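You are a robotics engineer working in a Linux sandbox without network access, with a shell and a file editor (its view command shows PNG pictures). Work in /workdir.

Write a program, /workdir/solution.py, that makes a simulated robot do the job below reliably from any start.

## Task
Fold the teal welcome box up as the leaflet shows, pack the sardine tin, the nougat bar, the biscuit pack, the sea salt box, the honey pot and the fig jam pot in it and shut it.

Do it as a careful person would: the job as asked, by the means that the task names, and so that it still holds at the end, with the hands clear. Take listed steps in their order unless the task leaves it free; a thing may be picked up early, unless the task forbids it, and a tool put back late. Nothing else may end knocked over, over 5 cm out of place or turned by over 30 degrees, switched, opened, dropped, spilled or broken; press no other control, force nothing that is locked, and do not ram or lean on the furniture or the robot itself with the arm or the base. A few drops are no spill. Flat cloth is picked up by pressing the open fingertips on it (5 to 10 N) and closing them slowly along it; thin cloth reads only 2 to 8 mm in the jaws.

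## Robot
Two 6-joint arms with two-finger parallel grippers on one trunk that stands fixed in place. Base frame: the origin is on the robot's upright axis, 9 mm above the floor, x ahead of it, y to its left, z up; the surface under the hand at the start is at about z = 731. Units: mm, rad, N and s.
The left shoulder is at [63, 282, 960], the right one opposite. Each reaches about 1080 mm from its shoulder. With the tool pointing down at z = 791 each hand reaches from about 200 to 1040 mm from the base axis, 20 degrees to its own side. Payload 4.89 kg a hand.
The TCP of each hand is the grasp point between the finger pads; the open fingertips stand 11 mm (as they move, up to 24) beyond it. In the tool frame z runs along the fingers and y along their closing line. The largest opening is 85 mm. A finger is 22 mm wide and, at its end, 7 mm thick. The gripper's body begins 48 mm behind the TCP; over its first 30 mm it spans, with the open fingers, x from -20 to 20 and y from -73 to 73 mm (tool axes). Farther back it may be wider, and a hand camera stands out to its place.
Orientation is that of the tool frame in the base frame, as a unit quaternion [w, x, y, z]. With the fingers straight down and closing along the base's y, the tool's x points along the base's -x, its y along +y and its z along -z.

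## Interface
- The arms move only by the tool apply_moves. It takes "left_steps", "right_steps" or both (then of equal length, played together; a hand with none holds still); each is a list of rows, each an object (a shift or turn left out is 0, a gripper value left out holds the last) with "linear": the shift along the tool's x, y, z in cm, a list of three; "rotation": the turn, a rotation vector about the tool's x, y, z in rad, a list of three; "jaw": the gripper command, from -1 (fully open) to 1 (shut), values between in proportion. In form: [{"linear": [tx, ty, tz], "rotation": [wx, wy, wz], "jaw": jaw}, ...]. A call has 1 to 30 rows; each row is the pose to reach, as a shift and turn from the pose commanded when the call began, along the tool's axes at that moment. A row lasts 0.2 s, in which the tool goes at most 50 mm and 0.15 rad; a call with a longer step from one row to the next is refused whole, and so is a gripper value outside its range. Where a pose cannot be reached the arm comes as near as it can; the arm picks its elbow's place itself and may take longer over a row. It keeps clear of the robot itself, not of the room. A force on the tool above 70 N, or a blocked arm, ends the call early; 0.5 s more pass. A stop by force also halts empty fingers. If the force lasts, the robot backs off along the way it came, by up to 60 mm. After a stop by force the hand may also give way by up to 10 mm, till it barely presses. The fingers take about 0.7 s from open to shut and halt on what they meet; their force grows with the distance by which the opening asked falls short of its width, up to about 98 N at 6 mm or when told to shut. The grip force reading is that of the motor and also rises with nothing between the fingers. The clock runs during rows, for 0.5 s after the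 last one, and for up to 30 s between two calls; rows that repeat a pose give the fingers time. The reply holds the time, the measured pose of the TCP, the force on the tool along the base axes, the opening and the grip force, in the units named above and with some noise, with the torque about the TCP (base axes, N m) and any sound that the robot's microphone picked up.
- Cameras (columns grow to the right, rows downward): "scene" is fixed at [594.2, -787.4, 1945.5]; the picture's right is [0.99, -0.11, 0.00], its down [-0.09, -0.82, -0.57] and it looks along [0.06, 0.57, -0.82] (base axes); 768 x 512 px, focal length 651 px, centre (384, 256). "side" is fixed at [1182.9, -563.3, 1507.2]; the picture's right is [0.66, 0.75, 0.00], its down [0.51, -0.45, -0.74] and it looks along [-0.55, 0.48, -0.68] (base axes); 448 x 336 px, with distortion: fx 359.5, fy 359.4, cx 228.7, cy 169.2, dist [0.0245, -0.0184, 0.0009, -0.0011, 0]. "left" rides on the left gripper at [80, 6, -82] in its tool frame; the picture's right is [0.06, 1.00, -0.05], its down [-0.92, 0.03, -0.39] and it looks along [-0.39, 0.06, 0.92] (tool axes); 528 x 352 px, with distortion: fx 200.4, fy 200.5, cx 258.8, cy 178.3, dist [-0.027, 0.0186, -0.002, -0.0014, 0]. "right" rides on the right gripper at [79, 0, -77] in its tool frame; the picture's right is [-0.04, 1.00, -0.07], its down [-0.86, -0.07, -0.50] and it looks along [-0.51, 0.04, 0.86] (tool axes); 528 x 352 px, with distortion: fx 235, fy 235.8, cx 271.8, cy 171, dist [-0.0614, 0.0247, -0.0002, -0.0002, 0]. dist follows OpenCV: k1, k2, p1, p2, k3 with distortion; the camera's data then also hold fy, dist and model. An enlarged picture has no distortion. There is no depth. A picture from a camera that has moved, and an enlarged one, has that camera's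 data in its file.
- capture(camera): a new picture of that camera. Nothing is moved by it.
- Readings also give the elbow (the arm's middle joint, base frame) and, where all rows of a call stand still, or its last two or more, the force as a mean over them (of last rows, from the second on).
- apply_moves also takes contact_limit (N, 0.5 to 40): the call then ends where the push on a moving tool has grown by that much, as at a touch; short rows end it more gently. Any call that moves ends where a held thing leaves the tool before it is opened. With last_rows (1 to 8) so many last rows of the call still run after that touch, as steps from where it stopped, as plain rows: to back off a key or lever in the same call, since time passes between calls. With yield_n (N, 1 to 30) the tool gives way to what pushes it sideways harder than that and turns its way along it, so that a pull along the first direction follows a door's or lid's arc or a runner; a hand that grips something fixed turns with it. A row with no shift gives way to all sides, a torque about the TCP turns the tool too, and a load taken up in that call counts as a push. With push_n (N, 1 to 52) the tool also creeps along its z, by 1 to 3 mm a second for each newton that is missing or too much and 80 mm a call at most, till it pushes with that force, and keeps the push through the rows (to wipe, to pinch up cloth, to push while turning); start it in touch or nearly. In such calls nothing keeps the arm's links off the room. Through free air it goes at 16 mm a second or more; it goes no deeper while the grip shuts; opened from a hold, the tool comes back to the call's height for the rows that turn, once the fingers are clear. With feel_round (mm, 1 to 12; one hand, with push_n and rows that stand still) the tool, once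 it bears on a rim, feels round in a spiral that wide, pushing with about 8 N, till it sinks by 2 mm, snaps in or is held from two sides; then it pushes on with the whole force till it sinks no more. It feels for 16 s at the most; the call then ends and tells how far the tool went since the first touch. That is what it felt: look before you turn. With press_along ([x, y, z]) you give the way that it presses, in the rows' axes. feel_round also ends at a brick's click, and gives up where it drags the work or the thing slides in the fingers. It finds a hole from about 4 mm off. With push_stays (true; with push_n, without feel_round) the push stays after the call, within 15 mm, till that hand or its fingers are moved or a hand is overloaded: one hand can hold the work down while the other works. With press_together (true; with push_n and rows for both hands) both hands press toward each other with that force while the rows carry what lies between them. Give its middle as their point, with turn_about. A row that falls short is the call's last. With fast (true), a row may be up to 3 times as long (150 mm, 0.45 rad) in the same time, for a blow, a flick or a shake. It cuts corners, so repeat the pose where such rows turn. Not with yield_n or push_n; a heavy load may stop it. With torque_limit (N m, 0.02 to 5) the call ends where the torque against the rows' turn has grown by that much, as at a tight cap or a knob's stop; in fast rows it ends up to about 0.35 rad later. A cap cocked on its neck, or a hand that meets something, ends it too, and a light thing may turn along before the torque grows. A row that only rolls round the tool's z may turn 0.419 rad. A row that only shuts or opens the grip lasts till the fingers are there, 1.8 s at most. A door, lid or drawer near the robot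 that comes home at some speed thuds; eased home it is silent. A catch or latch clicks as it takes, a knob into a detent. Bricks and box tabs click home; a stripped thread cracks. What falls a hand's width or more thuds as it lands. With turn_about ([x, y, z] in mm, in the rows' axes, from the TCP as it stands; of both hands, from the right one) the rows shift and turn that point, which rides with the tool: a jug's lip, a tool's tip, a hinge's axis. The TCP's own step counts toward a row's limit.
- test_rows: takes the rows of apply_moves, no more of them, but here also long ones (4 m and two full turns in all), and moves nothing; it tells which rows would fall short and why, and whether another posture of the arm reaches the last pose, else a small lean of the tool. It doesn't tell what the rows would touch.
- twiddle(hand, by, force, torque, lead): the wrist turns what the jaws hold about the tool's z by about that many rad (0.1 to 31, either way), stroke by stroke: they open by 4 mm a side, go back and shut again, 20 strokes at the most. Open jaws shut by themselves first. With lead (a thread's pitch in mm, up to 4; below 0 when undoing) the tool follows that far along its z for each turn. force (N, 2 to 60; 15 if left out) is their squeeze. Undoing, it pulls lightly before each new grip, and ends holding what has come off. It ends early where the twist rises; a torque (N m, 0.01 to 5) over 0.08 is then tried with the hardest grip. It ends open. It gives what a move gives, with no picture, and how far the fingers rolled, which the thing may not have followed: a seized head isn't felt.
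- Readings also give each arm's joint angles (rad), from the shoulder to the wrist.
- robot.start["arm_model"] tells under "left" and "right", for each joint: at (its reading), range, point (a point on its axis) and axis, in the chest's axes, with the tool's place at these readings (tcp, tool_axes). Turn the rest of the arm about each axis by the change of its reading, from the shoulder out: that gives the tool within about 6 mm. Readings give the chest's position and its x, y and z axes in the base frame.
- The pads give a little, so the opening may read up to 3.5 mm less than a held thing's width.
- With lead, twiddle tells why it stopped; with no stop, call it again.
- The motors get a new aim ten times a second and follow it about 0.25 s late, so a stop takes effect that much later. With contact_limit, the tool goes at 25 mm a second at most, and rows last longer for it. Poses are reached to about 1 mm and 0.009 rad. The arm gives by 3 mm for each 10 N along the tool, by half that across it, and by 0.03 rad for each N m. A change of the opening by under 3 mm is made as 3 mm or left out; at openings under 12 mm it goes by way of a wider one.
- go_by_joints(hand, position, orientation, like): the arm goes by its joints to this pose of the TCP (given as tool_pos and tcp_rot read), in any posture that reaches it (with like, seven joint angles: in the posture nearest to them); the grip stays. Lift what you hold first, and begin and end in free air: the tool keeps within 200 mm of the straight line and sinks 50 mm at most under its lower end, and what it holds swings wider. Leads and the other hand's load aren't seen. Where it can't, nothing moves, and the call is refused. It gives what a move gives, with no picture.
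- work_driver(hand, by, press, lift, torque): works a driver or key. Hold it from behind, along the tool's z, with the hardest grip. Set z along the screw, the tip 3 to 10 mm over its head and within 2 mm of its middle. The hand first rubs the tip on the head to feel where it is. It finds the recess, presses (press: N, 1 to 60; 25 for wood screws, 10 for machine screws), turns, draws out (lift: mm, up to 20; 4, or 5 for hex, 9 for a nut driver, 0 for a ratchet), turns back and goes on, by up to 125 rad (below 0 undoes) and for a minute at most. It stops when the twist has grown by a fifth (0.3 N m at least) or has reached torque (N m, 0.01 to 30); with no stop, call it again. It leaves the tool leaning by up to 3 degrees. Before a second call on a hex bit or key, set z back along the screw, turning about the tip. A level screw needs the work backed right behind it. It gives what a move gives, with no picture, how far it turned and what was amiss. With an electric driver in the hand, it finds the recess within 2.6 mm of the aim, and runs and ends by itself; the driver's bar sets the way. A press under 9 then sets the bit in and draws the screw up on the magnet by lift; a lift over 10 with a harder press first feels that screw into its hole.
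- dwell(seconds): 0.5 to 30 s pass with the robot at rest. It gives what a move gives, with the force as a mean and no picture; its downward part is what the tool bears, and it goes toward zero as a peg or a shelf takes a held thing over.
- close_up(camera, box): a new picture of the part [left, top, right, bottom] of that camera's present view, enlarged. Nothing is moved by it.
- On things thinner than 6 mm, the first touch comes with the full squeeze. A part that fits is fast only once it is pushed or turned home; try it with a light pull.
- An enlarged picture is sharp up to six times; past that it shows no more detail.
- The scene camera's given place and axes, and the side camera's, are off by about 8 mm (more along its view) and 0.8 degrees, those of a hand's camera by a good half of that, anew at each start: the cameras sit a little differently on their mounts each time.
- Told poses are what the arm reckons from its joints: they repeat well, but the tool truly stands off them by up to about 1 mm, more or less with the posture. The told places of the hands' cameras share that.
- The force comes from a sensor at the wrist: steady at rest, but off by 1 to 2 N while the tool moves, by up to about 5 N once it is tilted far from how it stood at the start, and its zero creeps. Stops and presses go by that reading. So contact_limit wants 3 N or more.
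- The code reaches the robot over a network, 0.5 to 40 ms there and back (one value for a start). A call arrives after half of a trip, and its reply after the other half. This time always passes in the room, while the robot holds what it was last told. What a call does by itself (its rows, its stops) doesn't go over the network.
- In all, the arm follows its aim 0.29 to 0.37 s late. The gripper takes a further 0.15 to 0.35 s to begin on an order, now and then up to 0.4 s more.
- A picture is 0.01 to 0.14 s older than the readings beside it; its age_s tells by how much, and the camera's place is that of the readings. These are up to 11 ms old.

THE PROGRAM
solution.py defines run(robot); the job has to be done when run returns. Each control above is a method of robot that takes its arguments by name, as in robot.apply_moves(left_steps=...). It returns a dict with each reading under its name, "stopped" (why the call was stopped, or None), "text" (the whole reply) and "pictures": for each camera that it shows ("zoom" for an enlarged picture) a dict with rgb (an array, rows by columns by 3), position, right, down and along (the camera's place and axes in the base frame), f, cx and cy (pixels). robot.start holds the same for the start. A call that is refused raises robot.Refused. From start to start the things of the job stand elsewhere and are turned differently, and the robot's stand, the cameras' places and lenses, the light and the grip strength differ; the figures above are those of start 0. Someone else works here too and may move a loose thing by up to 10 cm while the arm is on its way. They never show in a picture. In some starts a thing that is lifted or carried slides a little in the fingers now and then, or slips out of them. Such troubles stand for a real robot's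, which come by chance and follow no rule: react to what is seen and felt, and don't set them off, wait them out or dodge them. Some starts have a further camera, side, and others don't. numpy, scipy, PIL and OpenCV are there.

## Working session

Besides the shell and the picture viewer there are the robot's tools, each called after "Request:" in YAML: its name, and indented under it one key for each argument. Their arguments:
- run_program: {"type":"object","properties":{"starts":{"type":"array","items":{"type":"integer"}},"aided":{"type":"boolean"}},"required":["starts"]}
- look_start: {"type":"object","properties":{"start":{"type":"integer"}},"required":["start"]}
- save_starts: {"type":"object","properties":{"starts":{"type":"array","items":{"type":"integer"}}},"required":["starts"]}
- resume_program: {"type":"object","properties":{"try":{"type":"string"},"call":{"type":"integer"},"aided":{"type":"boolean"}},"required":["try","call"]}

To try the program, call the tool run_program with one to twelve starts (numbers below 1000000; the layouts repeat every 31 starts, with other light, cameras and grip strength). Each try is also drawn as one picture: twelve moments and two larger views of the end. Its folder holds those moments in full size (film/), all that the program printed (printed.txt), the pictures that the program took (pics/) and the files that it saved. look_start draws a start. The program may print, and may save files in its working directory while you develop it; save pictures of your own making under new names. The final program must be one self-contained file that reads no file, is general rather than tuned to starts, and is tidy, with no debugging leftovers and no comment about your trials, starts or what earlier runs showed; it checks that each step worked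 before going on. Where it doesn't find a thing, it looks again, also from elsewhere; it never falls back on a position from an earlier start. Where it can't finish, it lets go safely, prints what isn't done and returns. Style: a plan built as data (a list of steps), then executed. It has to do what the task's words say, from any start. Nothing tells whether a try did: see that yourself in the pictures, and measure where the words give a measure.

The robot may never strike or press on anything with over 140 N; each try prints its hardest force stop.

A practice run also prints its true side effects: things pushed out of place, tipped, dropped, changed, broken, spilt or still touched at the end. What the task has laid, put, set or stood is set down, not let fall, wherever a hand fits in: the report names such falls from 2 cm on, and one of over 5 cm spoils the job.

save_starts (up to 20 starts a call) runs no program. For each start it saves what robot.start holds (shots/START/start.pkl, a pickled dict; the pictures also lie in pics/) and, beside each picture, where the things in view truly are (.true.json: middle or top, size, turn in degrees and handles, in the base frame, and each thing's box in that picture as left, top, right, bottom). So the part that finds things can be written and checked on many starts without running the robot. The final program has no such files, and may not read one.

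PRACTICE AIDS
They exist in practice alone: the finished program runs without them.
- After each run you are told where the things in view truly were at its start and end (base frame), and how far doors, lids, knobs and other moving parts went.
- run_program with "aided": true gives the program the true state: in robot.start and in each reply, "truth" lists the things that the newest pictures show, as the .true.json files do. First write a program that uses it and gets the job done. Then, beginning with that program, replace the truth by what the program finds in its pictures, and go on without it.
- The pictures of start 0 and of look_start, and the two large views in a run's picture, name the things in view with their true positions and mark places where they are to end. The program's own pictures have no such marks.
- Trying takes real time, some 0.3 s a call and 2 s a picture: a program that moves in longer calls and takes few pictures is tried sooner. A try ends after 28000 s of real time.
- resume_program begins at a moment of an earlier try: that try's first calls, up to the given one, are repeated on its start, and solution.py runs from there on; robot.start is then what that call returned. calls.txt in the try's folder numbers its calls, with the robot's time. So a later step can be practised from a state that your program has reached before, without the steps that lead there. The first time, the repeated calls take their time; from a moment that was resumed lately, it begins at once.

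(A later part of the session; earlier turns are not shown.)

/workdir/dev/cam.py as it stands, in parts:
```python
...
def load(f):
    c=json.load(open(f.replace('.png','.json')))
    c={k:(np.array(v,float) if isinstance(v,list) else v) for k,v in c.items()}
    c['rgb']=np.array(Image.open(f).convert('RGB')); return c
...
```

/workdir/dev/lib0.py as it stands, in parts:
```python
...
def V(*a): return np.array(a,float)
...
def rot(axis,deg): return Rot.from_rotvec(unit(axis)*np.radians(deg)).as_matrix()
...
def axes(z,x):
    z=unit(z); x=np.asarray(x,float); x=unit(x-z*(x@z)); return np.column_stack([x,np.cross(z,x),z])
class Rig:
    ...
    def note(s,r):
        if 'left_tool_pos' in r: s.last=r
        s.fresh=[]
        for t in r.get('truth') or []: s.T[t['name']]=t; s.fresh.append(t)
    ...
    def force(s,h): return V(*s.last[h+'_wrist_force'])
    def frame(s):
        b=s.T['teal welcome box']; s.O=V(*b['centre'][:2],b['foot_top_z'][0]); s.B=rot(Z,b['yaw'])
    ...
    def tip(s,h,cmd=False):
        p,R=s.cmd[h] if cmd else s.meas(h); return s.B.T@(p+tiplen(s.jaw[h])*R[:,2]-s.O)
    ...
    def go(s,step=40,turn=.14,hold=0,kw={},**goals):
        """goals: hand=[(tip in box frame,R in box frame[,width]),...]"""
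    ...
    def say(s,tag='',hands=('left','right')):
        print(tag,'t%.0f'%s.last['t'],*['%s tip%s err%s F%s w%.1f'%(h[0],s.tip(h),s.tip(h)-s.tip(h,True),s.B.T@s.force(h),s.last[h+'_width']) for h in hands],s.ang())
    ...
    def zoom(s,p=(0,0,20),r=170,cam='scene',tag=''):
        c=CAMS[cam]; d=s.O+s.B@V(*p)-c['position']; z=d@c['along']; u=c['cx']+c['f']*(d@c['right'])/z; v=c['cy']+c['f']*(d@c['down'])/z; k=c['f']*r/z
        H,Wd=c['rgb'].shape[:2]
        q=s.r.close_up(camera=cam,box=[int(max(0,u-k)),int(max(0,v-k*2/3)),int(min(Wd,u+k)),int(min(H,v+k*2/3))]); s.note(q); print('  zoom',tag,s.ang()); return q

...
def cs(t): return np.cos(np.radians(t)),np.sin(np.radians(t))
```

View /workdir/start0/pics/000_scene.png

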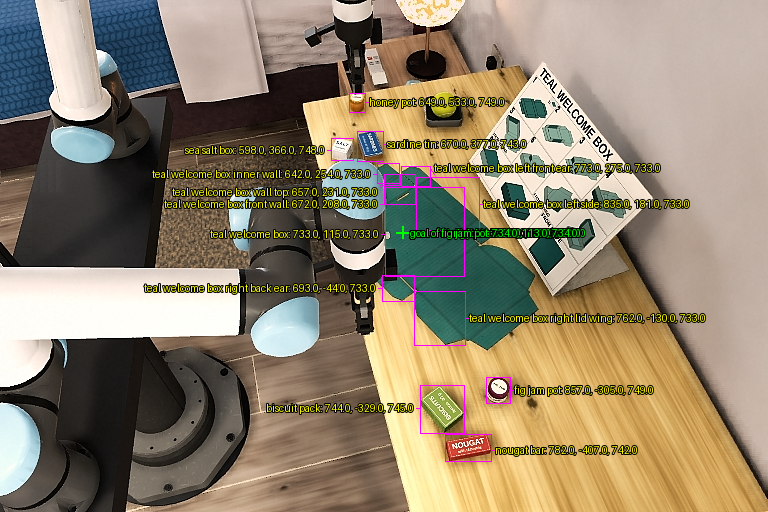

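```bash
cd /workdir && ls runs pics; ls runs/00[1-3]*/pics | head -30; cat runs/017*/calls.txt | tail -32; cat shots/13/pics/000_scene.true.json | head -c 3500
```

```text
pics:
a.png
b.png
m0.png
m1.png
m2.png
m3.png

runs:
003_start5
004_start3
005_start3
006_start3
007_start3
008_start3
009_start17
010_start13
011_start13
012_start13
013_start13
014_start13
015_start13
016_start13
017_start13
000_left.json
000_left.png
000_right.json
000_right.png
000_scene.json
000_scene.png
000_side.json
000_side.png
001_zoom.json
001_zoom.png
002_zoom.json
002_zoom.png
003_zoom.json
003_zoom.png
004_zoom.json
004_zoom.png
005_zoom.json
005_zoom.png
006_zoom.json
006_zoom.png
42 75.8 s apply_moves
43 77.8 s apply_moves
44 79.5 s apply_moves
45 81.0 s apply_moves
46 83.8 s apply_moves
47 86.7 s apply_moves
48 88.3 s apply_moves
49 89.4 s apply_moves
50 91.7 s apply_moves
51 94.6 s apply_moves
52 96.3 s apply_moves
53 97.4 s apply_moves
54 97.4 s capture
55 99.3 s apply_moves
56 101.4 s apply_moves
57 102.3 s apply_moves
58 105.0 s apply_moves
59 105.9 s apply_moves
60 106.8 s apply_moves
61 107.7 s apply_moves
62 110.6 s apply_moves
63 111.5 s apply_moves
64 112.4 s apply_moves
65 112.4 s close_up
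66 113.9 s apply_moves
67 115.2 s apply_moves
68 116.7 s apply_moves
69 118.1 s apply_moves
70 119.2 s apply_moves
71 120.3 s apply_moves
72 120.3 s close_up
73 120.3 s close_up
{"time_s": 0.0, "things": [{"name": "teal welcome box", "centre": [711.0, 33.0, 740.0], "size": [193.0, 173.0, 3.0], "yaw": -177.0, "tilt": 0, "foot_top_z": [738.0, 741.0], "box": [307, 220, 410, 296]}, {"name": "sardine tin", "centre": [1054.0, -274.0, 750.0], "size": [83.0, 49.0, 23.0], "yaw": 179.0, "tilt": 0, "foot_top_z": [738.0, 761.0], "box": [529, 316, 575, 345]}, {"name": "teal welcome box inside", "top": [712.0, 31.0, 741.0], "size": [166.0, 136.0], "yaw": -177.0}, {"name": "nougat bar", "centre": [750.0, 278.0, 749.0], "size": [86.0, 34.0, 21.0], "yaw": 88.0, "tilt": 0, "foot_top_z": [738.0, 759.0], "box": [340, 163, 360, 194]}, {"name": "biscuit pack", "centre": [780.0, -466.0, 753.0], "size": [66.0, 44.0, 30.0], "yaw": 120.0, "tilt": 0, "foot_top_z": [738.0, 768.0], "box": [435, 422, 478, 468]}, {"name": "sea salt box", "centre": [948.0, -241.0, 756.0], "size": [40.0, 40.0, 36.0], "yaw": -77.0, "tilt": 0, "foot_top_z": [738.0, 774.0], "box": [484, 311, 513, 342]}, {"name": "honey pot", "centre": [706.0, 401.0, 758.0], "size": [45.0, 45.0, 40.0], "yaw": 107.0, "tilt": 0, "foot_top_z": [738.0, 778.0], "box": [313, 135, 331, 158]}, {"name": "fig jam pot", "centre": [630.0, 349.0, 758.0], "size": [45.0, 45.0, 40.0], "yaw": -138.0, "tilt": 0, "foot_top_z": [738.0, 778.0], "box": [287, 154, 307, 177]}, {"name": "teal welcome box inner wall", "centre": [702.0, 199.0, 740.0], "handles": [[701.0, 216.0, 740.0]], "moves": "turns", "axis": [1.0, 0.06, 0.0], "pivot": [704.0, 175.0, 740.0], "now": -0.0, "shut_open": [90.0, 0.0], "box": [300, 192, 378, 222]}, {"name": "teal welcome box wall top",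 "centre": [704.0, 172.0, 740.0], "moves": "turns", "axis": [1.0, 0.06, 0.0], "pivot": [704.0, 169.0, 740.0], "now": -0.0, "shut_open": [90.0, 0.0], "box": [303, 204, 378, 224]}, {"name": "teal welcome box front wall", "centre": [705.0, 144.0, 740.0], "moves": "turns", "axis": [1.0, 0.06, 0.0], "pivot": [707.0, 120.0, 740.0], "now": -0.0, "shut_open": [90.0, 0.0], "box": [302, 206, 386, 239]}, {"name": "teal welcome box right front ear", "centre": [584.0, 139.0, 740.0], "handles": [[587.0, 162.0, 740.0]], "moves": "turns", "axis": [1.0, 0.06, 0.0], "pivot": [585.0, 110.0, 740.0], "now": -0.0, "shut_open": [90.0, 0.0], "box": [284, 222, 306, 244]}, {"name": "teal welcome box left front ear", "centre": [826.0, 152.0, 740.0], "handles": [[815.0, 174.0, 740.0]], "moves": "turns", "axis": [1.0, 0.06, 0.0], "pivot": [828.0, 123.0, 740.0], "now": -0.0, "shut_open": [90.0, 0.0], "box": [380, 200, 405, 221]}, {"name": "teal welcome box right side", "centre": [590.0, 26.0, 740.0], "moves": "turns", "axis": [-0.06, 1.0, 0.0], "pivot": [615.0, 28.0, 740.0], "now": -0.0, "shut_open": [90.0, 0.0], "box": [287, 240, 326, 301]}, {"name": "tennis ball", "centre": [895.0, 422.0, 775.0], "size": [66.0, 66.0, 66.0], "yaw": -29.0, "tilt": 0, "foot_top_z": [742.0, 808.0], "box": [378, 112, 403, 137]}, {"name": "teal welcome box left side", "centre": [832.0, 40.0, 740.0], "moves": "turns", "axis": [0.06, -1.0, 0.0], "pivot": [808.0, 38.0, 740.0], "now": 0.0, "shut_open": [90.0, 0.0], "box": [387, 216, 430, 273]}]}
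```

View /workdir/runs/003_start5/pics/001_zoom.png

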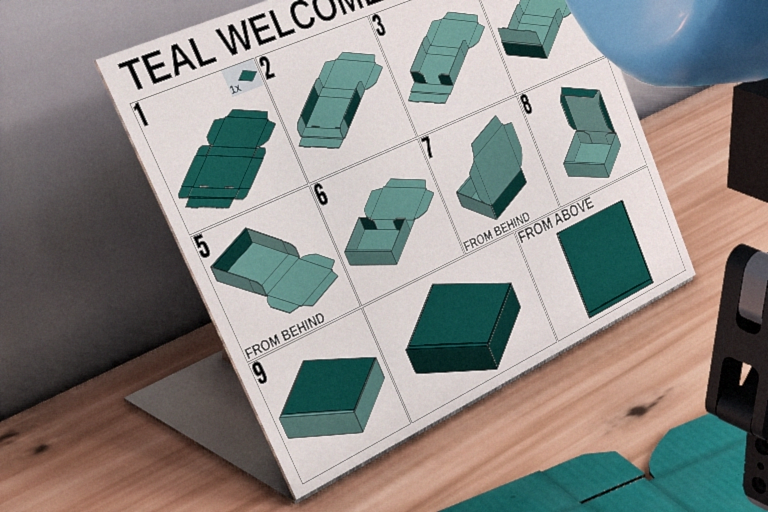

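```bash
cd /workdir && ls runs/017*/ runs/017*/pics runs/017*/film
```

```text
runs/017_start13/:
calls.txt
film
film.png
pics
printed.txt
solution.py

runs/017_start13/film:
00_0s.png
01_14s.png
02_24s.png
03_36s.png
04_48s.png
05_59s.png
06_65s.png
07_76s.png
08_87s.png
09_97s.png
10_111s.png
11_120s.png

runs/017_start13/pics:
072_left.json
072_left.png
085_zoom.json
085_zoom.png
093_zoom.json
093_zoom.png
094_zoom.json
094_zoom.png
```

```bash
cd /workdir && cat > dev/e6.py <<'EOF'
def run(robot):
    global CAMS
    CAMS=pickle.load(open('/workdir/shots/13/start.pkl','rb'))['pictures']
    g=Rig(robot); g.note(robot.capture(camera='left')); g.frame(); g.jaw=dict(left=0,right=0); h='left'; H=[h]
    p=V(10,-203,0); R=D; d=Y
    g.go(**{h:[(p+80*Z,R,0),(p+8*Z,R)]}); g.note(robot.capture(camera='left'))
    g.go(**{h:(p-4*Z,R)},step=1.5,kw=dict(contact_limit=4)); z0=max(-.3,g.tip(h)[2]); g.say('touch',H)
    g.go(**{h:(p+(z0+.5)*Z,R)}); f0=g.force(h); g.say('f0',H)
    g.go(**{h:(p+(z0+.5)*Z+d*18,R)},step=1,kw=dict(contact_limit=3)); e=g.tip(h); g.say('edge',H)
    q=e-Z*.5
    for i in range(3):
        q=q+d*1.2
        g.go(**{h:(q,R)}); g.say('pre',H)
    for t in (1,2,4,6,9,12,16,20,25,30,35,40):
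        c,s=cs(t)
        g.go(**{h:(q+V(0,112*(1-c),100*s),R)}); g.say(t,H)
    g.zoom((0,-100,30),120,'side')
EOF
cat dev/lib0.py dev/steps0.py dev/e6.py > solution.py
```

```text
(no output)
```

Request:
resume_program:
  try: "016_start13"
  call: 53
  aided: true

```text
start 13: the program ran to its end; ended at 118 s after 22 calls; force stops 0; side effects: welcome box is still touched; picture: runs/018_start13/film.png
truly, at the start (base frame, mm): teal welcome box middle [711.0, 33.0, 740.0], turned -177.0 degrees; sardine tin middle [1054.0, -274.0, 750.0], turned 179.0 degrees; teal welcome box inside top [712.0, 31.0, 741.0], turned -177.0 degrees; nougat bar middle [750.0, 278.0, 749.0], turned 88.0 degrees; biscuit pack middle [780.0, -466.0, 753.0], turned 120.0 degrees; sea salt box middle [948.0, -241.0, 756.0], turned -77.0 degrees; honey pot middle [706.0, 401.0, 758.0], turned 107.0 degrees; fig jam pot middle [630.0, 349.0, 758.0], turned -138.0 degrees; teal welcome box inner wall middle [702.0, 199.0, 740.0], turned to -0.0 degrees (shut 90.0, open 0.0); teal welcome box wall top middle [704.0, 172.0, 740.0], turned to -0.0 degrees (shut 90.0, open 0.0); teal welcome box front wall middle [705.0, 144.0, 740.0], turned to -0.0 degrees (shut 90.0, open 0.0); teal welcome box right front ear middle [584.0, 139.0, 740.0], turned to -0.0 degrees (shut 90.0, open 0.0); teal welcome box left front ear middle [826.0, 152.0, 740.0], turned to -0.0 degrees (shut 90.0, open 0.0); teal welcome box right side middle [590.0, 26.0, 740.0], turned to -0.0 degrees (shut 90.0, open 0.0); tennis ball middle [895.0, 422.0, 775.0], turned -29.0 degrees; teal welcome box left side middle [832.0, 40.0, 740.0], turned to 0.0 degrees (shut 90.0, open 0.0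)
truly, at the end (base frame, mm): teal welcome box middle [711.0, 34.0, 740.0], turned -176.0 degrees; sardine tin middle [1054.0, -274.0, 750.0], turned 179.0 degrees; teal welcome box inside top [711.0, 32.0, 741.0], turned -176.0 degrees; nougat bar middle [750.0, 278.0, 749.0], turned 88.0 degrees; biscuit pack middle [780.0, -466.0, 753.0], turned 120.0 degrees; sea salt box middle [948.0, -241.0, 756.0], turned -77.0 degrees; honey pot middle [706.0, 401.0, 758.0], turned 107.0 degrees; fig jam pot middle [630.0, 349.0, 758.0], turned -138.0 degrees; teal welcome box back wall middle [719.0, -77.0, 740.0], turned to 0.1 degrees (shut 90.0, open 0.0); teal welcome box inner wall middle [699.0, 200.0, 741.0], turned to -0.2 degrees (shut 90.0, open 0.0); teal welcome box wall top middle [701.0, 173.0, 741.0], turned to -0.5 degrees (shut 90.0, open 0.0); teal welcome box front wall middle [703.0, 145.0, 740.0], turned to 1.1 degrees (shut 90.0, open 0.0); teal welcome box right back ear middle [616.0, -84.0, 763.0], turned to -0.6 degrees (shut 90.0, open 0.0); teal welcome box left back ear middle [823.0, -69.0, 763.0], turned to -0.6 degrees (shut 90.0, open 0.0); teal welcome box right front ear middle [629.0, 117.0, 771.0], turned to 78.0 degrees (shut 90.0, open 0.0); teal welcome box right side middle [608.0, 26.0, 764.0], turned to 74.4 degrees (shut 90.0, open 0.0)
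truly, parts that move: teal welcome box inner wall turns from 90 (shut) to 0 (open) degrees: -0 at the start, -0.2 to 10.3 on the way, -0.2 at the end; teal welcome box wall top turns from 90 (shut) to 0 (open) degrees: -0 at the start, -0.5 to 11.5 on the way, -0.5 at the end; teal welcome box front wall turns from 90 (shut) to 0 (open) degrees: -0 at the start, -0 to 14.2 on the way, 1.1 at the end; teal welcome box right front ear turns from 90 (shut) to 0 (open) degrees: -0 at the start, -0 to 78 on the way, 78 at the end; teal welcome box left front ear turns from 90 (shut) to 0 (open) degrees: -0 at the start, -0 to 79.5 on the way, 79.5 at the end; teal welcome box right side turns from 90 (shut) to 0 (open) degrees: -0 at the start, -0 to 74.4 on the way, 74.4 at the end; teal welcome box left side turns from 90 (shut) to 0 (open) degrees: 0 at the start, 0 to 73.9 on the way, 73.9 at the end; teal welcome box back wall turns from 90 (shut) to 0 (open) degrees: 0.1 at the start, 0.1 to 0.1 on the way, 0.1 at the end
touch t101 l tip[   9.4 -203.4    0.3] err[0. 0. 0.] F[ 0.5 -0.6  0.8] w0.0 WT=1 RS=74 LS=74 box[0. 0. 2.] -176.0 tilt0
f0 t102 l tip[  10.1 -203.1    0.7] err[ 0.1 -0.1 -0.1] F[ 0.2 -0.   0.2] w0.0 WT=1 RS=74 LS=74 box[0. 0. 2.] -176.0 tilt0
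edge t105 l tip[  10.1 -195.4    0.5] err[0. 0. 0.] F[ 0.1 -2.3  0.2] w0.0 WT=1 RS=74 LS=74 box[0. 0. 2.] -176.0 tilt0
pre t106 l tip[  10.1 -195.2    0.6] err[ 0.  -1.   0.6] F[ 0.4 -4.1  0.2] w0.0 WT=1 RS=74 LS=74 box[0. 0. 2.] -176.0 tilt0
pre t107 l tip[  10.  -194.9    0.5] err[-0.  -1.9  0.5] F[-0.7 -6.6  0. ] w0.0 WT=1 RS=74 LS=74 box[0. 0. 2.] -176.0 tilt0
pre t108 l tip[  10.  -194.6    0.6] err[-0.1 -2.8  0.6] F[-1.5 -8.3  0.1] w0.0 WT=1 RS=74 LS=74 box[0. 0. 2.] -176.0 tilt0
1 t109 l tip[  10.1 -194.6    1.5] err[ 0.  -2.9 -0.2] F[-0.9 -9.4  0. ] w0.0 WT=1 RS=74 LS=74 box[0. 0. 2.] -176.0 tilt0
2 t110 l tip[  10.1 -194.6    3.5] err[ 0.  -2.9  0. ] F[-0.4 -7.1 -0.1] w0.0 WT=1 FW=1 RS=74 LS=74 box[0. 0. 2.] -176.0 tilt0
4 t110 l tip[  10.1 -194.5    7. ] err[ 0. -3.  0.] F[-0.6 -8.1  0.1] w0.0 IW=2 WT=2 FW=2 RS=74 RFE=78 box[0. 0. 2.] -176.0 tilt0
6 t111 l tip[   9.8 -193.7   11.2] err[-0.2 -2.6  0.7] F[ 0.4 -7.7  0.3] w0.0 IW=3 WT=3 FW=4 RS=74 RFE=78 box[0. 0. 2.] -176.0 tilt0
9 t112 l tip[   9.7 -192.7   16.4] err[-0.4 -2.3  0.8] F[-0.2 -7.3  0.7] w0.0 IW=4 WT=5 FW=5 RS=74 RFE=78 box[0. 0. 2.] -176.0 tilt0
12 t113 l tip[   9.8 -191.7   20.9] err[-0.3 -2.4  0.1] F[ 1.1 -7.6  0. ] w0.0 IW=6 WT=6 FW=6 RS=74 RFE=78 box[0. 0. 2.] -176.0 tilt0
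16 t114 l tip[   9.9 -189.5   28.3] err[-0.1 -2.1  0.7] F[ 0.2 -6.9  0.5] w0.0 IW=7 WT=8 FW=8 RS=74 RFE=78 box[0. 0. 2.] -176.0 tilt0
20 t115 l tip[   9.9 -186.8   35.1] err[-0.2 -1.8  0.9] F[-0.4 -6.6  0.6] w0.0 IW=9 WT=10 FW=11 RFE=78 RS=74 box[0. 0. 2.] -176.0 tilt0
25 t116 l tip[   9.8 -183.5   42.7] err[-0.2 -2.2  0.4] F[ 0.3 -6.3  0.7] w0.0 IW=10 WT=12 FW=14 RFE=78 RS=74 box[0. 0. 2.] -176.0 tilt0
30 t117 l tip[  10.5 -176.4   50.1] err[0.5 0.4 0.1] F[ 0.2 -0.  -0.1] w0.0 FW=1 RFE=78 RS=74 box[0. 0. 2.] -176.0 tilt0
35 t118 l tip[  10.3 -171.7   57.5] err[ 0.2 -0.2  0.1] F[ 0.3 -0.5 -0.6] w0.0 FW=1 RFE=78 RS=74 box[0. 0. 2.] -176.0 tilt0
40 t118 l tip[  10.3 -166.1   64.3] err[ 0.3 -0.5  0. ] F[-0.5 -0.5 -0.2] w0.0 FW=1 RFE=78 RS=74 box[0. 0. 2.] -176.0 tilt0
  zoom  FW=1 RFE=78 RS=74 box[0. 0. 2.] -176.0 tilt0
```

```bash
cd /workdir
cat > dev/e6.py <<'EOF'
def run(robot):
    global CAMS
    CAMS=pickle.load(open('/workdir/shots/13/start.pkl','rb'))['pictures']
    g=Rig(robot); g.note(robot.capture(camera='left')); g.frame(); g.jaw=dict(left=0,right=0); h='left'; H=[h]
    p=V(0,-203,0); R=D; d=Y
    g.go(**{h:[(p+80*Z,R,0),(p+8*Z,R)]}); g.note(robot.capture(camera='left'))
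    g.go(**{h:(p-4*Z,R)},step=1.5,kw=dict(contact_limit=4)); z0=max(-.3,g.tip(h)[2])
    g.go(**{h:(p+(z0+.5)*Z,R)}); f0=g.force(h)
    g.go(**{h:(p+(z0+.3)*Z+d*18,R)},step=1,kw=dict(contact_limit=3)); e=g.tip(h); g.say('edge',H)
    for t in (0,10,20,30,45,60,75,90,105,120,135,150):
        c,s=cs(t)
        g.go(**{h:(e+V(0,50-45*c,44*s-.5),R)}); g.say(t,H)
    g.zoom((0,-100,30),120,'side')
    g.go(left=[(e+V(0,50,42),R),(e+V(0,0,42),R)]); g.say('rest',H)
    g.zoom((0,-100,30),120,'side')
EOF
cat dev/lib0.py dev/steps0.py dev/e6.py > solution.py
```

```text
(no output)
```

Request:
resume_program:
  try: "016_start13"
  call: 53
  aided: true

```text
start 13: the program ran to its end; ended at 117 s after 21 calls; force stops 0; side effects: welcome box is still touched; picture: runs/019_start13/film.png
truly, at the start (base frame, mm): teal welcome box middle [711.0, 33.0, 740.0], turned -177.0 degrees; sardine tin middle [1054.0, -274.0, 750.0], turned 179.0 degrees; teal welcome box inside top [712.0, 31.0, 741.0], turned -177.0 degrees; nougat bar middle [750.0, 278.0, 749.0], turned 88.0 degrees; biscuit pack middle [780.0, -466.0, 753.0], turned 120.0 degrees; sea salt box middle [948.0, -241.0, 756.0], turned -77.0 degrees; honey pot middle [706.0, 401.0, 758.0], turned 107.0 degrees; fig jam pot middle [630.0, 349.0, 758.0], turned -138.0 degrees; teal welcome box inner wall middle [702.0, 199.0, 740.0], turned to -0.0 degrees (shut 90.0, open 0.0); teal welcome box wall top middle [704.0, 172.0, 740.0], turned to -0.0 degrees (shut 90.0, open 0.0); teal welcome box front wall middle [705.0, 144.0, 740.0], turned to -0.0 degrees (shut 90.0, open 0.0); teal welcome box right front ear middle [584.0, 139.0, 740.0], turned to -0.0 degrees (shut 90.0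, open 0.0); teal welcome box left front ear middle [826.0, 152.0, 740.0], turned to -0.0 degrees (shut 90.0, open 0.0); teal welcome box right side middle [590.0, 26.0, 740.0], turned to -0.0 degrees (shut 90.0, open 0.0); tennis ball middle [895.0, 422.0, 775.0], turned -29.0 degrees; teal welcome box left side middle [832.0, 40.0, 740.0], turned to 0.0 degrees (shut 90.0, open 0.0)
truly, at the end (base frame, mm): teal welcome box middle [711.0, 34.0, 740.0], turned -176.0 degrees; sardine tin middle [1054.0, -274.0, 750.0], turned 179.0 degrees; teal welcome box inside top [711.0, 32.0, 741.0], turned -176.0 degrees; nougat bar middle [750.0, 278.0, 749.0], turned 88.0 degrees; biscuit pack middle [780.0, -466.0, 753.0], turned 120.0 degrees; sea salt box middle [948.0, -241.0, 756.0], turned -77.0 degrees; honey pot middle [706.0, 401.0, 758.0], turned 107.0 degrees; fig jam pot middle [630.0, 349.0, 758.0], turned -138.0 degrees; teal welcome box back wall middle [719.0, -77.0, 740.0], turned to 0.1 degrees (shut 90.0, open 0.0); teal welcome box inner wall middle [700.0, 181.0, 764.0], turned to 68.0 degrees (shut 90.0, open 0.0); teal welcome box wall top middle [701.0, 172.0, 740.0], turned to 9.1 degrees (shut 90.0, open 0.0); teal welcome box front wall middle [703.0, 145.0, 740.0], turned to 0.0 degrees (shut 90.0, open 0.0); teal welcome box right back ear middle [616.0, -84.0, 763.0], turned to -0.6 degrees (shut 90.0, open 0.0); teal welcome box left back ear middle [823.0, -69.0, 763.0], turned to -0.6 degrees (shut 90.0, open 0.0); teal welcome box right side middle [608.0, 26.0, 764.0], turned to 74.4 degrees (shut 90.0, open 0.0); teal welcome box left side middle [814.0, 41.0, 764.0], turned to 73.9 degrees (shut 90.0, open 0.0)
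truly, parts that move: teal welcome box inner wall turns from 90 (shut) to 0 (open) degrees: -0 at the start, -0 to 135.4 on the way, 68 at the end; teal welcome box wall top turns from 90 (shut) to 0 (open) degrees: -0 at the start, -0 to 22.7 on the way, 9.1 at the end; teal welcome box front wall turns from 90 (shut) to 0 (open) degrees: -0 at the start, -0 to 2.8 on the way, 0 at the end; teal welcome box right front ear turns from 90 (shut) to 0 (open) degrees: -0 at the start, -0 to 80.3 on the way, 80.3 at the end; teal welcome box left front ear turns from 90 (shut) to 0 (open) degrees: -0 at the start, -0 to 80.3 on the way, 80.3 at the end; teal welcome box right side turns from 90 (shut) to 0 (open) degrees: -0 at the start, -0 to 74.4 on the way, 74.4 at the end; teal welcome box left side turns from 90 (shut) to 0 (open) degrees: 0 at the start, 0 to 73.9 on the way, 73.9 at the end; teal welcome box back wall turns from 90 (shut) to 0 (open) degrees: 0.1 at the start, 0.1 to 0.1 on the way, 0.1 at the end
edge t105 l tip[  -0.4 -195.3    0.4] err[0. 0. 0.] F[ 0.6 -2.   0.6] w0.0 WT=1 RS=74 LS=74 box[0. 0. 2.] -176.0 tilt0
0 t106 l tip[  -0.1 -194.2    0.4] err[ 0.3 -3.9  0.5] F[  0.7 -11.8   0.6] w0.0 WT=1 RS=74 LS=74 box[0. 0. 2.] -176.0 tilt0
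10 t107 l tip[  -0.3 -193.7    7.4] err[ 0.2 -4.1 -0.1] F[  0.8 -12.    0.4] w0.0 IW=2 WT=3 FW=2 RS=74 LS=74 box[0. 0. 2.] -176.0 tilt0
20 t108 l tip[  -0.4 -192.2   14.9] err[-0.  -4.6 -0. ] F[ -0.4 -12.5   1.4] w0.0 IW=6 WT=6 FW=3 RS=74 LS=74 box[0. 0. 2.] -176.0 tilt0
30 t108 l tip[  -0.4 -189.2   23.2] err[-0.  -4.9  1.3] F[ -1.8 -13.5   2.6] w0.0 IW=11 WT=11 FW=3 RS=74 LS=74 box[0. 0. 2.] -176.0 tilt0
45 t109 l tip[  -0.4 -181.5   33.2] err[ 0.  -4.4  2.2] F[ -0.4 -11.7   4.7] w0.0 IW=20 WT=22 RS=74 LFE=80 box[0. 0. 2.] -176.0 tilt0
60 t110 l tip[  -0.7 -171.5   42.1] err[-0.2 -3.7  4.1] F[ -0.4 -10.3   9. ] w0.0 IW=36 WT=22 LFE=80 RFE=78 box[0. 0. 2.] -176.0 tilt0
75 t111 l tip[  -0.3 -158.1   44.9] err[ 0.1 -1.2  2.5] F[ 0.2 -5.4  5.1] w0.0 IW=55 WT=23 LFE=80 RFE=78 box[0. 0. 2.] -176.0 tilt0
90 t112 l tip[  -0.4 -146.6   45.7] err[ 0.  -1.3  1.8] F[-1.  -3.2  3.9] w0.0 IW=70 WT=23 LFE=80 RFE=78 box[0. 0. 2.] -176.0 tilt0
105 t113 l tip[  -0.4 -134.5   43.5] err[ 0.1 -0.8  1.1] F[-1.3 -2.6  1.8] w0.0 IW=87 WT=22 LFE=80 RFE=78 box[0. 0. 2.] -176.0 tilt0
120 t114 l tip[  -0.3 -123.1   38.9] err[ 0.1 -0.3  0.9] F[-1.5 -2.6  1.9] w0.0 IW=104 WT=22 FW=1 LFE=80 RFE=78 box[0. 0. 2.] -176.0 tilt0
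135 t115 l tip[  -0.3 -114.2   31.6] err[ 0.2 -0.7  0.6] F[-0.8 -3.   1.9] w0.0 IW=119 FW=2 WT=22 LFE=80 RFE=78 box[0. 0. 2.] -176.0 tilt0
150 t116 l tip[  -0.4 -106.7   23.1] err[ 0.  -0.4  1.2] F[ 0.2 -2.5  1.9] w0.0 IW=135 FW=2 WT=21 LFE=80 RFE=80 box[0. 0. 2.] -176.0 tilt0
  zoom  IW=135 FW=2 WT=21 LFE=80 RFE=80 box[0. 0. 2.] -176.0 tilt0
rest t117 l tip[   0.2 -195.3   42.7] err[0.7 0.  0.3] F[0.2 0.2 0.3] w0.0 IW=68 WT=9 RS=74 LS=74 box[0. 0. 2.] -176.0 tilt0
  zoom  IW=68 WT=9 RS=74 LS=74 box[0. 0. 2.] -176.0 tilt0
```

```bash
cd /workdir
cat > dev/steps1.py <<'EOF'
def gait(g,h,p,d,lift,n=12,w=36,cam=-1):
    """p: point on the table 12 mm outside the edge; returns touch point of face, R0"""
    H=[h]; p=V(*p); R0=axes(-Z,cam*d); t=np.cross(Z,d); a=w/2+7
    oA=R0.T@(11*d+a*t); oB=R0.T@(11*d-a*t)
    R1=rot(Z,-4)@R0
    at=lambda P,R,o=oA:(P-R@o,R,w)
    g.go(**{h:[at(p+80*Z,R1),at(p+8*Z,R1)]})
    g.go(**{h:at(p-4*Z,R1)},step=1.5,kw=dict(contact_limit=4)); z0=max(-.3,g.tip(h)[2]); p=p+(z0+.4)*Z
    g.go(**{h:at(p,R1)})
    g.go(**{h:at(p+d*22,R1)},step=1,kw=dict(contact_limit=3)); e=g.tip(h)+R1@oA; e[2]=p[2]; g.say('edge',H)
    q=e+d*n*.36; roll=np.degrees(np.arcsin(lift/(2*a)))
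    R2=rot(d,roll)@R1; R3=rot(d,roll)@rot(Z,4)@R0
    g.go(**{h:[at(q-.3*Z,R1)]},hold=1); g.say('pre',H)
    g.go(**{h:[at(q+(lift+.5)*Z+d*.7,R2)]},turn=.04); g.say('up',H)
    g.go(**{h:[at(q+.5*Z+d*.7,R3,oB)]},turn=.04); g.say('swap',H)
    return e-a*t,R0
EOF
cat > dev/e6.py <<'EOF'
def run(robot):
    global CAMS
    CAMS=pickle.load(open('/workdir/shots/13/start.pkl','rb'))['pictures']
    g=Rig(robot); g.note(robot.capture(camera='left')); g.frame(); g.jaw=dict(left=0,right=0); h='left'; H=[h]
    g.go(left=((0,-203,90),D)); g.note(robot.capture(camera='left'))
    e,R=gait(g,h,(0,-196,0),Y,11); print(e)
    at=lambda y,z:((0,y-11,z),R,36)
    hy=e[1]+103
    for t in (12,20,30,40,50):
        c,s=cs(t); g.go(left=at(hy-100*c,103*s-11)); g.say(t,H)
    for y,z in ((-50,74),(-30,78),(-15,80),(-1.5,82)):
        g.go(left=at(hy+y,z),step=8); g.say(y,H)
    g.zoom((0,-100,30),120,'side')
    for t in (15,30,45,60,75,90):
        c,s=cs(t); g.go(left=at(hy+31*s-1.5*c,50.7+31*c+1.5*s)); g.say(t,H)
    g.zoom((0,-100,30),120,'side'); g.zoom((0,-100,30),120)
    g.go(left=[at(hy,85),at(hy-80,85)],step=15); g.say('rest',H)
    g.zoom((0,-100,30),120,'side')
EOF
cat dev/lib0.py dev/steps0.py dev/steps1.py dev/e6.py > solution.py
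```

```text
(no output)
```

Request:
resume_program:
  try: "016_start13"
  call: 53
  aided: true

```text
start 13: the program ran to its end; ended at 129 s after 30 calls; force stops 0; side effects: welcome box is still touched; picture: runs/020_start13/film.png
truly, at the start (base frame, mm): teal welcome box middle [711.0, 33.0, 740.0], turned -177.0 degrees; sardine tin middle [1054.0, -274.0, 750.0], turned 179.0 degrees; teal welcome box inside top [712.0, 31.0, 741.0], turned -177.0 degrees; nougat bar middle [750.0, 278.0, 749.0], turned 88.0 degrees; biscuit pack middle [780.0, -466.0, 753.0], turned 120.0 degrees; sea salt box middle [948.0, -241.0, 756.0], turned -77.0 degrees; honey pot middle [706.0, 401.0, 758.0], turned 107.0 degrees; fig jam pot middle [630.0, 349.0, 758.0], turned -138.0 degrees; teal welcome box inner wall middle [702.0, 199.0, 740.0], turned to -0.0 degrees (shut 90.0, open 0.0); teal welcome box wall top middle [704.0, 172.0, 740.0], turned to -0.0 degrees (shut 90.0, open 0.0); teal welcome box front wall middle [705.0, 144.0, 740.0], turned to -0.0 degrees (shut 90.0, open 0.0); teal welcome box right front ear middle [584.0, 139.0, 740.0], turned to -0.0 degrees (shut 90.0, open 0.0); teal welcome box left front ear middle [826.0, 152.0, 740.0], turned to -0.0 degrees (shut 90.0, open 0.0); teal welcome box right side middle [590.0, 26.0, 740.0], turned to -0.0 degrees (shut 90.0, open 0.0); tennis ball middle [895.0, 422.0, 775.0], turned -29.0 degrees; teal welcome box left side middle [832.0, 40.0, 740.0], turned to 0.0 degrees (shut 90.0, open 0.0)
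truly, at the end (base frame, mm): teal welcome box middle [713.0, 32.0, 740.0], turned -177.0 degrees; sardine tin middle [1054.0, -274.0, 750.0], turned 179.0 degrees; teal welcome box inside top [713.0, 30.0, 741.0], turned -177.0 degrees; nougat bar middle [758.0, 281.0, 749.0], turned 97.0 degrees; biscuit pack middle [780.0, -466.0, 753.0], turned 120.0 degrees; sea salt box middle [948.0, -241.0, 756.0], turned -77.0 degrees; honey pot middle [706.0, 401.0, 758.0], turned 107.0 degrees; fig jam pot middle [630.0, 349.0, 758.0], turned -138.0 degrees; teal welcome box back wall middle [719.0, -79.0, 740.0], turned to 0.3 degrees (shut 90.0, open 0.0); teal welcome box inner wall middle [705.0, 196.0, 755.0], turned to -1.4 degrees (shut 90.0, open 0.0); teal welcome box wall top middle [706.0, 171.0, 745.0], turned to 18.4 degrees (shut 90.0, open 0.0); teal welcome box right back ear middle [616.0, -84.0, 763.0], turned to -0.6 degrees (shut 90.0, open 0.0); teal welcome box left back ear middle [823.0, -73.0, 763.0], turned to -0.6 degrees (shut 90.0, open 0.0); teal welcome box right side middle [610.0, 27.0, 764.0], turned to 74.4 degrees (shut 90.0, open 0.0); teal welcome box left side middle [817.0, 37.0, 763.0], turned to 73.9 degrees (shut 90.0, open 0.0); teal welcome box front wall middle [708.0, 143.0, 742.0], turned to 4.3 degrees (shut 90.0, open 0.0)
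truly, parts that move: teal welcome box inner wall turns from 90 (shut) to 0 (open) degrees: -0 at the start, -1.4 to 14.5 on the way, -1.4 at the end; teal welcome box wall top turns from 90 (shut) to 0 (open) degrees: -0 at the start, -0 to 46.8 on the way, 18.4 at the end; teal welcome box front wall turns from 90 (shut) to 0 (open) degrees: -0 at the start, -0 to 23.3 on the way, 4.3 at the end; teal welcome box right front ear turns from 90 (shut) to 0 (open) degrees: -0 at the start, -0 to 78 on the way, 78 at the end; teal welcome box left front ear turns from 90 (shut) to 0 (open) degrees: -0 at the start, -0 to 79.5 on the way, 79.4 at the end; teal welcome box right side turns from 90 (shut) to 0 (open) degrees: -0 at the start, -0 to 74.4 on the way, 74.4 at the end; teal welcome box left side turns from 90 (shut) to 0 (open) degrees: 0 at the start, 0 to 73.9 on the way, 73.9 at the end; teal welcome box back wall turns from 90 (shut) to 0 (open) degrees: 0.1 at the start, 0.1 to 0.3 on the way, 0.3 at the end
.8 -1.8  0.5] F[-4.  -5.6 -0.3] w36.7 IW=2 WT=3 FW=3 RS=74 LS=74 box[-1.9  2.1  2. ] -177.0 tilt0
20 t114 l tip[  -0.4 -193.9   24.8] err[-0.4 -2.5  0.6] F[-2.2 -7.7  0.6] w36.4 IW=6 WT=7 FW=8 RS=74 LS=74 box[-1.9  2.1  2. ] -177.0 tilt0
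30 t115 l tip[  -0.1 -186.8   41.8] err[-0.1 -2.8  1.3] F[-2.1 -8.6  2. ] w36.4 IW=12 WT=14 FW=11 RS=74 LS=74 box[-1.9  2.1  2. ] -177.0 tilt0
40 t116 l tip[  -0.  -176.1   55.9] err[-0.  -2.   0.7] F[-0.8 -6.5  1.8] w36.0 IW=14 WT=25 FW=15 RS=74 RFE=78 box[-1.9  2.1  2. ] -177.0 tilt0
50 t117 l tip[   0.6 -162.7   67.9] err[ 0.6 -1.  -0. ] F[ 1.2 -4.   0.8] w36.0 IW=14 WT=34 FW=21 RFE=78 RS=74 box[-1.9  2.1  2. ] -177.0 tilt0
-50 t118 l tip[   0.7 -148.    74.2] err[ 0.7 -0.6  0.2] F[ 0.6 -3.4  1. ] w35.5 IW=14 WT=47 FW=23 RFE=78 LFE=79 box[-1.9  2.1  2. ] -177.0 tilt0
-30 t119 l tip[   0.8 -127.7   78.2] err[ 0.8 -0.2  0.2] F[-0.5 -0.2  0.1] w36.0 IW=-1 WT=18 FW=4 RFE=78 LFE=79 box[-1.9  2.1  2. ] -177.0 tilt0
-15 t120 l tip[   0.4 -112.4   80.2] err[0.4 0.1 0.2] F[ 0.3 -0.4  0.1] w36.0 WT=18 FW=4 IW=-1 RFE=78 LFE=79 box[-1.9  2.1  2. ] -177.0 tilt0
-1.5 t121 l tip[  0.5 -98.9  82. ] err[0.5 0.1 0. ] F[-0.4 -0.5  0.1] w36.0 RFE=78 FW=4 WT=18 LFE=79 IW=-1 box[-1.9  2.1  2. ] -177.0 tilt0
  zoom  RFE=78 FW=4 WT=18 LFE=79 IW=-1 box[-1.9  2.1  2. ] -177.0 tilt0
15 t122 l tip[  0.5 -91.   81.1] err[ 0.5 -0.1  0.1] F[ 0.1 -0.5 -0.1] w36.0 RFE=78 FW=4 LFE=79 WT=18 IW=-1 box[-1.9  2.1  2. ] -177.0 tilt0
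30 t123 l tip[  0.8 -83.1  78.9] err[0.8 0.2 0.6] F[-0.  -0.2  0.1] w36.0 RFE=78 FW=4 LFE=79 WT=18 IW=-1 box[-1.9  2.1  2. ] -177.0 tilt0
45 t124 l tip[  1.2 -76.2  73.5] err[ 1.2  0.4 -0.2] F[ 0.1 -0.1 -0.1] w36.0 RFE=78 FW=4 LFE=79 WT=18 IW=-1 box[-1.9  2.1  2. ] -177.0 tilt0
60 t125 l tip[  1.1 -71.4  67.8] err[ 1.1 -0.1  0.3] F[ 0.2 -0.2  0.3] w36.0 RFE=78 FW=4 LFE=79 WT=18 IW=-1 box[-1.9  2.1  2. ] -177.0 tilt0
75 t126 l tip[  0.7 -67.7  60.9] err[0.7 0.2 0.7] F[0.3 0.1 0.4] w36.0 RFE=78 FW=4 LFE=79 WT=18 IW=-1 box[-1.9  2.1  2. ] -177.0 tilt0
90 t127 l tip[  0.7 -66.1  52.6] err[0.7 0.3 0.4] F[-0.1  0.   0.4] w36.0 FW=4 RFE=78 LFE=79 WT=18 IW=-1 box[-1.9  2.1  2. ] -177.0 tilt0
  zoom  FW=4 RFE=78 LFE=79 WT=18 IW=-1 box[-1.9  2.1  2. ] -177.0 tilt0
  zoom  FW=4 RFE=78 LFE=79 WT=18 IW=-1 box[-1.9  2.1  2. ] -177.0 tilt0
rest t129 l tip[   1.  -177.1   85.3] err[1.  0.4 0.3] F[0.  0.4 0.1] w36.0 IW=-1 WT=18 RS=74 LS=74 FW=4 box[-1.9  2.1  2. ] -177.0 tilt0
  zoom  IW=-1 WT=18 RS=74 LS=74 FW=4 box[-1.9  2.1  2. ] -177.0 tilt0
```

```bash
cd /workdir && head -12 runs/020*/printed.txt
```

```text
edge t108 l tip[  23.6 -202.2    0.5] err[0. 0. 0.] F[ 0.2 -1.5  0.5] w36.0 WT=1 RS=74 LS=74 box[0. 0. 2.] -176.0 tilt0
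pre t109 l tip[  23.6 -202.     1. ] err[ 0.  -4.1  0.4] F[  0.1 -11.2  -0.4] w36.0 WT=1 RS=74 LS=74 box[0. 0. 2.] -176.0 tilt0
up t111 l tip[  24.  -201.1    7.2] err[ 1.  -3.9  0.1] F[ -0.1 -12.2   0. ] w36.0 WT=1 FW=2 RS=74 RFE=78 box[0. 0. 2.] -176.0 tilt0
swap t112 l tip[ -21.2 -199.8    6.3] err[ 2.9 -2.6 -0.4] F[ 4.6 -7.1  0.4] w36.4 IW=1 WT=1 RS=74 LS=74 box[-1.9  2.1  2. ] -177.0 tilt0
[  24.5 -189.5    0.9]
12 t113 l tip[  -0.8 -197.1   10.9] err[-0.8 -1.8  0.5] F[-4.  -5.6 -0.3] w36.7 IW=2 WT=3 FW=3 RS=74 LS=74 box[-1.9  2.1  2. ] -177.0 tilt0
20 t114 l tip[  -0.4 -193.9   24.8] err[-0.4 -2.5  0.6] F[-2.2 -7.7  0.6] w36.4 IW=6 WT=7 FW=8 RS=74 LS=74 box[-1.9  2.1  2. ] -177.0 tilt0
30 t115 l tip[  -0.1 -186.8   41.8] err[-0.1 -2.8  1.3] F[-2.1 -8.6  2. ] w36.4 IW=12 WT=14 FW=11 RS=74 LS=74 box[-1.9  2.1  2. ] -177.0 tilt0
40 t116 l tip[  -0.  -176.1   55.9] err[-0.  -2.   0.7] F[-0.8 -6.5  1.8] w36.0 IW=14 WT=25 FW=15 RS=74 RFE=78 box[-1.9  2.1  2. ] -177.0 tilt0
50 t117 l tip[   0.6 -162.7   67.9] err[ 0.6 -1.  -0. ] F[ 1.2 -4.   0.8] w36.0 IW=14 WT=34 FW=21 RFE=78 RS=74 box[-1.9  2.1  2. ] -177.0 tilt0
-50 t118 l tip[   0.7 -148.    74.2] err[ 0.7 -0.6  0.2] F[ 0.6 -3.4  1. ] w35.5 IW=14 WT=47 FW=23 RFE=78 LFE=79 box[-1.9  2.1  2. ] -177.0 tilt0
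-30 t119 l tip[   0.8 -127.7   78.2] err[ 0.8 -0.2  0.2] F[-0.5 -0.2  0.1] w36.0 IW=-1 WT=18 FW=4 RFE=78 LFE=79 box[-1.9  2.1  2. ] -177.0 tilt0
```

```bash
cd /workdir && sed -i 's/at(q+.5\*Z+d\*.7,R3,oB)/at(q-2*a*t*cs(roll)[0]+.5*Z+d*.7,R3,oB)/' dev/steps1.py && sed -i 's/gait(g,h,(0,-196,0),Y,11)/gait(g,h,(12,-196,0),Y,11,w=26)/; s/((0,y-11,z),R,36)/((12,y-11,z),R,26)/; s/hy-100\*c/hy-100.5*c/' dev/e6.py && sed -i 's/((-50,74),(-30,78),(-15,80),(-1.5,82))/((-50,68),(-30,68),(-15,70),(-1.5,76))/' dev/e6.py && cat dev/lib0.py dev/steps0.py dev/steps1.py dev/e6.py > solution.py
```

```text
(no output)
```

Request:
resume_program:
  try: "016_start13"
  call: 53
  aided: true

```text
start 13: the program ran to its end; ended at 130 s after 30 calls; force stops 0; side effects: welcome box is still touched; picture: runs/021_start13/film.png
truly, at the start (base frame, mm): teal welcome box middle [711.0, 33.0, 740.0], turned -177.0 degrees; sardine tin middle [1054.0, -274.0, 750.0], turned 179.0 degrees; teal welcome box inside top [712.0, 31.0, 741.0], turned -177.0 degrees; nougat bar middle [750.0, 278.0, 749.0], turned 88.0 degrees; biscuit pack middle [780.0, -466.0, 753.0], turned 120.0 degrees; sea salt box middle [948.0, -241.0, 756.0], turned -77.0 degrees; honey pot middle [706.0, 401.0, 758.0], turned 107.0 degrees; fig jam pot middle [630.0, 349.0, 758.0], turned -138.0 degrees; teal welcome box inner wall middle [702.0, 199.0, 740.0], turned to -0.0 degrees (shut 90.0, open 0.0); teal welcome box wall top middle [704.0, 172.0, 740.0], turned to -0.0 degrees (shut 90.0, open 0.0); teal welcome box front wall middle [705.0, 144.0, 740.0], turned to -0.0 degrees (shut 90.0, open 0.0); teal welcome box right front ear middle [584.0, 139.0, 740.0], turned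 to -0.0 degrees (shut 90.0, open 0.0); teal welcome box left front ear middle [826.0, 152.0, 740.0], turned to -0.0 degrees (shut 90.0, open 0.0); teal welcome box right side middle [590.0, 26.0, 740.0], turned to -0.0 degrees (shut 90.0, open 0.0); tennis ball middle [895.0, 422.0, 775.0], turned -29.0 degrees; teal welcome box left side middle [832.0, 40.0, 740.0], turned to 0.0 degrees (shut 90.0, open 0.0)
truly, at the end (base frame, mm): teal welcome box middle [713.0, 32.0, 740.0], turned -177.0 degrees; sardine tin middle [1054.0, -274.0, 750.0], turned 179.0 degrees; teal welcome box inside top [714.0, 31.0, 741.0], turned -177.0 degrees; nougat bar middle [750.0, 278.0, 749.0], turned 88.0 degrees; biscuit pack middle [780.0, -466.0, 753.0], turned 120.0 degrees; sea salt box middle [948.0, -241.0, 756.0], turned -77.0 degrees; honey pot middle [706.0, 401.0, 758.0], turned 107.0 degrees; fig jam pot middle [630.0, 349.0, 758.0], turned -138.0 degrees; teal welcome box back wall middle [720.0, -79.0, 740.0], turned to 0.0 degrees (shut 90.0, open 0.0); teal welcome box inner wall middle [704.0, 199.0, 740.0], turned to 0.6 degrees (shut 90.0, open 0.0); teal welcome box right back ear middle [616.0, -84.0, 763.0], turned to -0.6 degrees (shut 90.0, open 0.0); teal welcome box left back ear middle [823.0, -73.0, 763.0], turned to -0.6 degrees (shut 90.0, open 0.0); teal welcome box wall top middle [706.0, 171.0, 740.0], turned to 0.5 degrees (shut 90.0, open 0.0); teal welcome box right side middle [610.0, 27.0, 764.0], turned to 74.4 degrees (shut 90.0, open 0.0); teal welcome box left side middle [817.0, 38.0, 764.0], turned to 73.9 degrees (shut 90.0, open 0.0); teal welcome box front wall middle [707.0, 143.0, 740.0], turned to -0.0 degrees (shut 90.0, open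 0.0)
truly, parts that move: teal welcome box inner wall turns from 90 (shut) to 0 (open) degrees: -0 at the start, -0 to 2.2 on the way, 0.6 at the end; teal welcome box wall top turns from 90 (shut) to 0 (open) degrees: -0 at the start, -0 to 2.5 on the way, 0.5 at the end; teal welcome box front wall turns from 90 (shut) to 0 (open) degrees: -0 at the start, -0 to 3.5 on the way, -0 at the end; teal welcome box right front ear turns from 90 (shut) to 0 (open) degrees: -0 at the start, -0 to 78 on the way, 77.9 at the end; teal welcome box left front ear turns from 90 (shut) to 0 (open) degrees: -0 at the start, -0 to 79.5 on the way, 79.4 at the end; teal welcome box right side turns from 90 (shut) to 0 (open) degrees: -0 at the start, -0 to 74.4 on the way, 74.4 at the end; teal welcome box left side turns from 90 (shut) to 0 (open) degrees: 0 at the start, 0 to 73.9 on the way, 73.9 at the end; teal welcome box back wall turns from 90 (shut) to 0 (open) degrees: 0.1 at the start, 0 to 0.1 on the way, 0 at the end
   0. ] w26.0 WT=1 FW=1 RFE=78 RS=74 box[0. 0. 2.] -176.0 tilt0
swap t112 l tip[  32.6 -203.6    6.4] err[-0.1 -6.  -0.3] F[  4.  -17.5   0.2] w26.0 WT=1 FW=1 RFE=78 RS=74 box[0. 0. 2.] -176.0 tilt0
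[  32.7 -190.2    0.9]
12 t114 l tip[  13.8 -199.4   10.1] err[ 1.8 -2.9 -0.3] F[ 4.3 -8.7  0.1] w26.4 IW=2 WT=2 FW=4 RS=74 LS=74 box[-1.9  2.1  2. ] -177.0 tilt0
20 t114 l tip[  11.4 -192.3   24.4] err[-0.6  0.3  0.2] F[ 0.   0.  -0.1] w26.0 RS=74 RFE=78 box[-1.9  2.1  2. ] -177.0 tilt0
30 t115 l tip[  11.4 -185.    40.4] err[-0.6  0.2 -0.1] F[ 0.3 -0.5 -0.3] w26.0 RFE=78 RS=74 box[-1.9  2.1  2. ] -177.0 tilt0
40 t116 l tip[  11.3 -175.5   55.7] err[-0.7 -0.3  0.5] F[ 0.2 -0.7 -0.2] w26.0 RFE=78 RS=74 box[-1.9  2.1  2. ] -177.0 tilt0
50 t117 l tip[  11.1 -162.9   68.3] err[-0.9 -0.1  0.4] F[-0.  -0.1  0.1] w26.0 RFE=78 RS=74 box[-1.9  2.1  2. ] -177.0 tilt0
-50 t118 l tip[  11.3 -147.9   67.8] err[-0.7  0.3 -0.2] F[0.  0.2 0.2] w26.0 RFE=78 RS=74 box[-1.9  2.1  2. ] -177.0 tilt0
-30 t119 l tip[  11.1 -128.4   68.2] err[-0.9 -0.1  0.2] F[0.4 0.1 0.5] w26.0 RFE=78 LFE=79 box[-1.9  2.1  2. ] -177.0 tilt0
-15 t120 l tip[  11.3 -113.4   70.5] err[-0.7 -0.2  0.5] F[-0.  -0.2 -0.2] w26.0 RFE=78 LFE=79 box[-1.9  2.1  2. ] -177.0 tilt0
-1.5 t122 l tip[ 11.1 -99.5  76. ] err[-0.9  0.2 -0. ] F[ 0.5 -0.2 -0.2] w26.0 RFE=78 LFE=79 box[-1.9  2.1  2. ] -177.0 tilt0
  zoom  RFE=78 LFE=79 box[-1.9  2.1  2. ] -177.0 tilt0
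15 t122 l tip[ 10.6 -91.4  81.4] err[-1.4  0.2  0.4] F[ 0.5 -0.4 -0.3] w26.0 RFE=78 LFE=79 RS=74 box[-1.9  2.1  2. ] -177.0 tilt0
30 t123 l tip[ 10.7 -83.9  78.4] err[-1.3  0.1  0.1] F[ 0.2  0.1 -0.4] w26.0 RFE=78 LFE=79 RS=74 box[-1.9  2.1  2. ] -177.0 tilt0
45 t124 l tip[ 10.9 -77.1  73.9] err[-1.1  0.2  0.2] F[ 0.   0.3 -0.1] w26.0 RFE=78 LFE=79 RS=74 box[-1.9  2.1  2. ] -177.0 tilt0
60 t125 l tip[ 10.4 -72.2  67.4] err[-1.6 -0.1 -0.1] F[0.5 0.2 0.6] w26.0 RFE=78 LFE=79 RS=74 box[-1.9  2.1  2. ] -177.0 tilt0
75 t126 l tip[ 10.3 -68.5  60.3] err[-1.7  0.1  0.1] F[-0.1 -0.4  0.1] w26.0 RFE=78 LFE=79 RS=74 box[-1.9  2.1  2. ] -177.0 tilt0
90 t127 l tip[ 10.6 -67.6  52.7] err[-1.4 -0.4  0.5] F[ 0.1 -0.1  0.8] w26.0 RFE=78 LFE=79 RS=74 box[-1.9  2.1  2. ] -177.0 tilt0
  zoom  RFE=78 LFE=79 RS=74 box[-1.9  2.1  2. ] -177.0 tilt0
  zoom  RFE=78 LFE=79 RS=74 box[-1.9  2.1  2. ] -177.0 tilt0
rest t130 l tip[  11.6 -178.2   85.2] err[-0.4  0.   0.2] F[0.6 0.1 0.1] w26.0 RS=74 LS=74 box[-1.9  2.1  2. ] -177.0 tilt0
  zoom  RS=74 LS=74 box[-1.9  2.1  2. ] -177.0 tilt0
```

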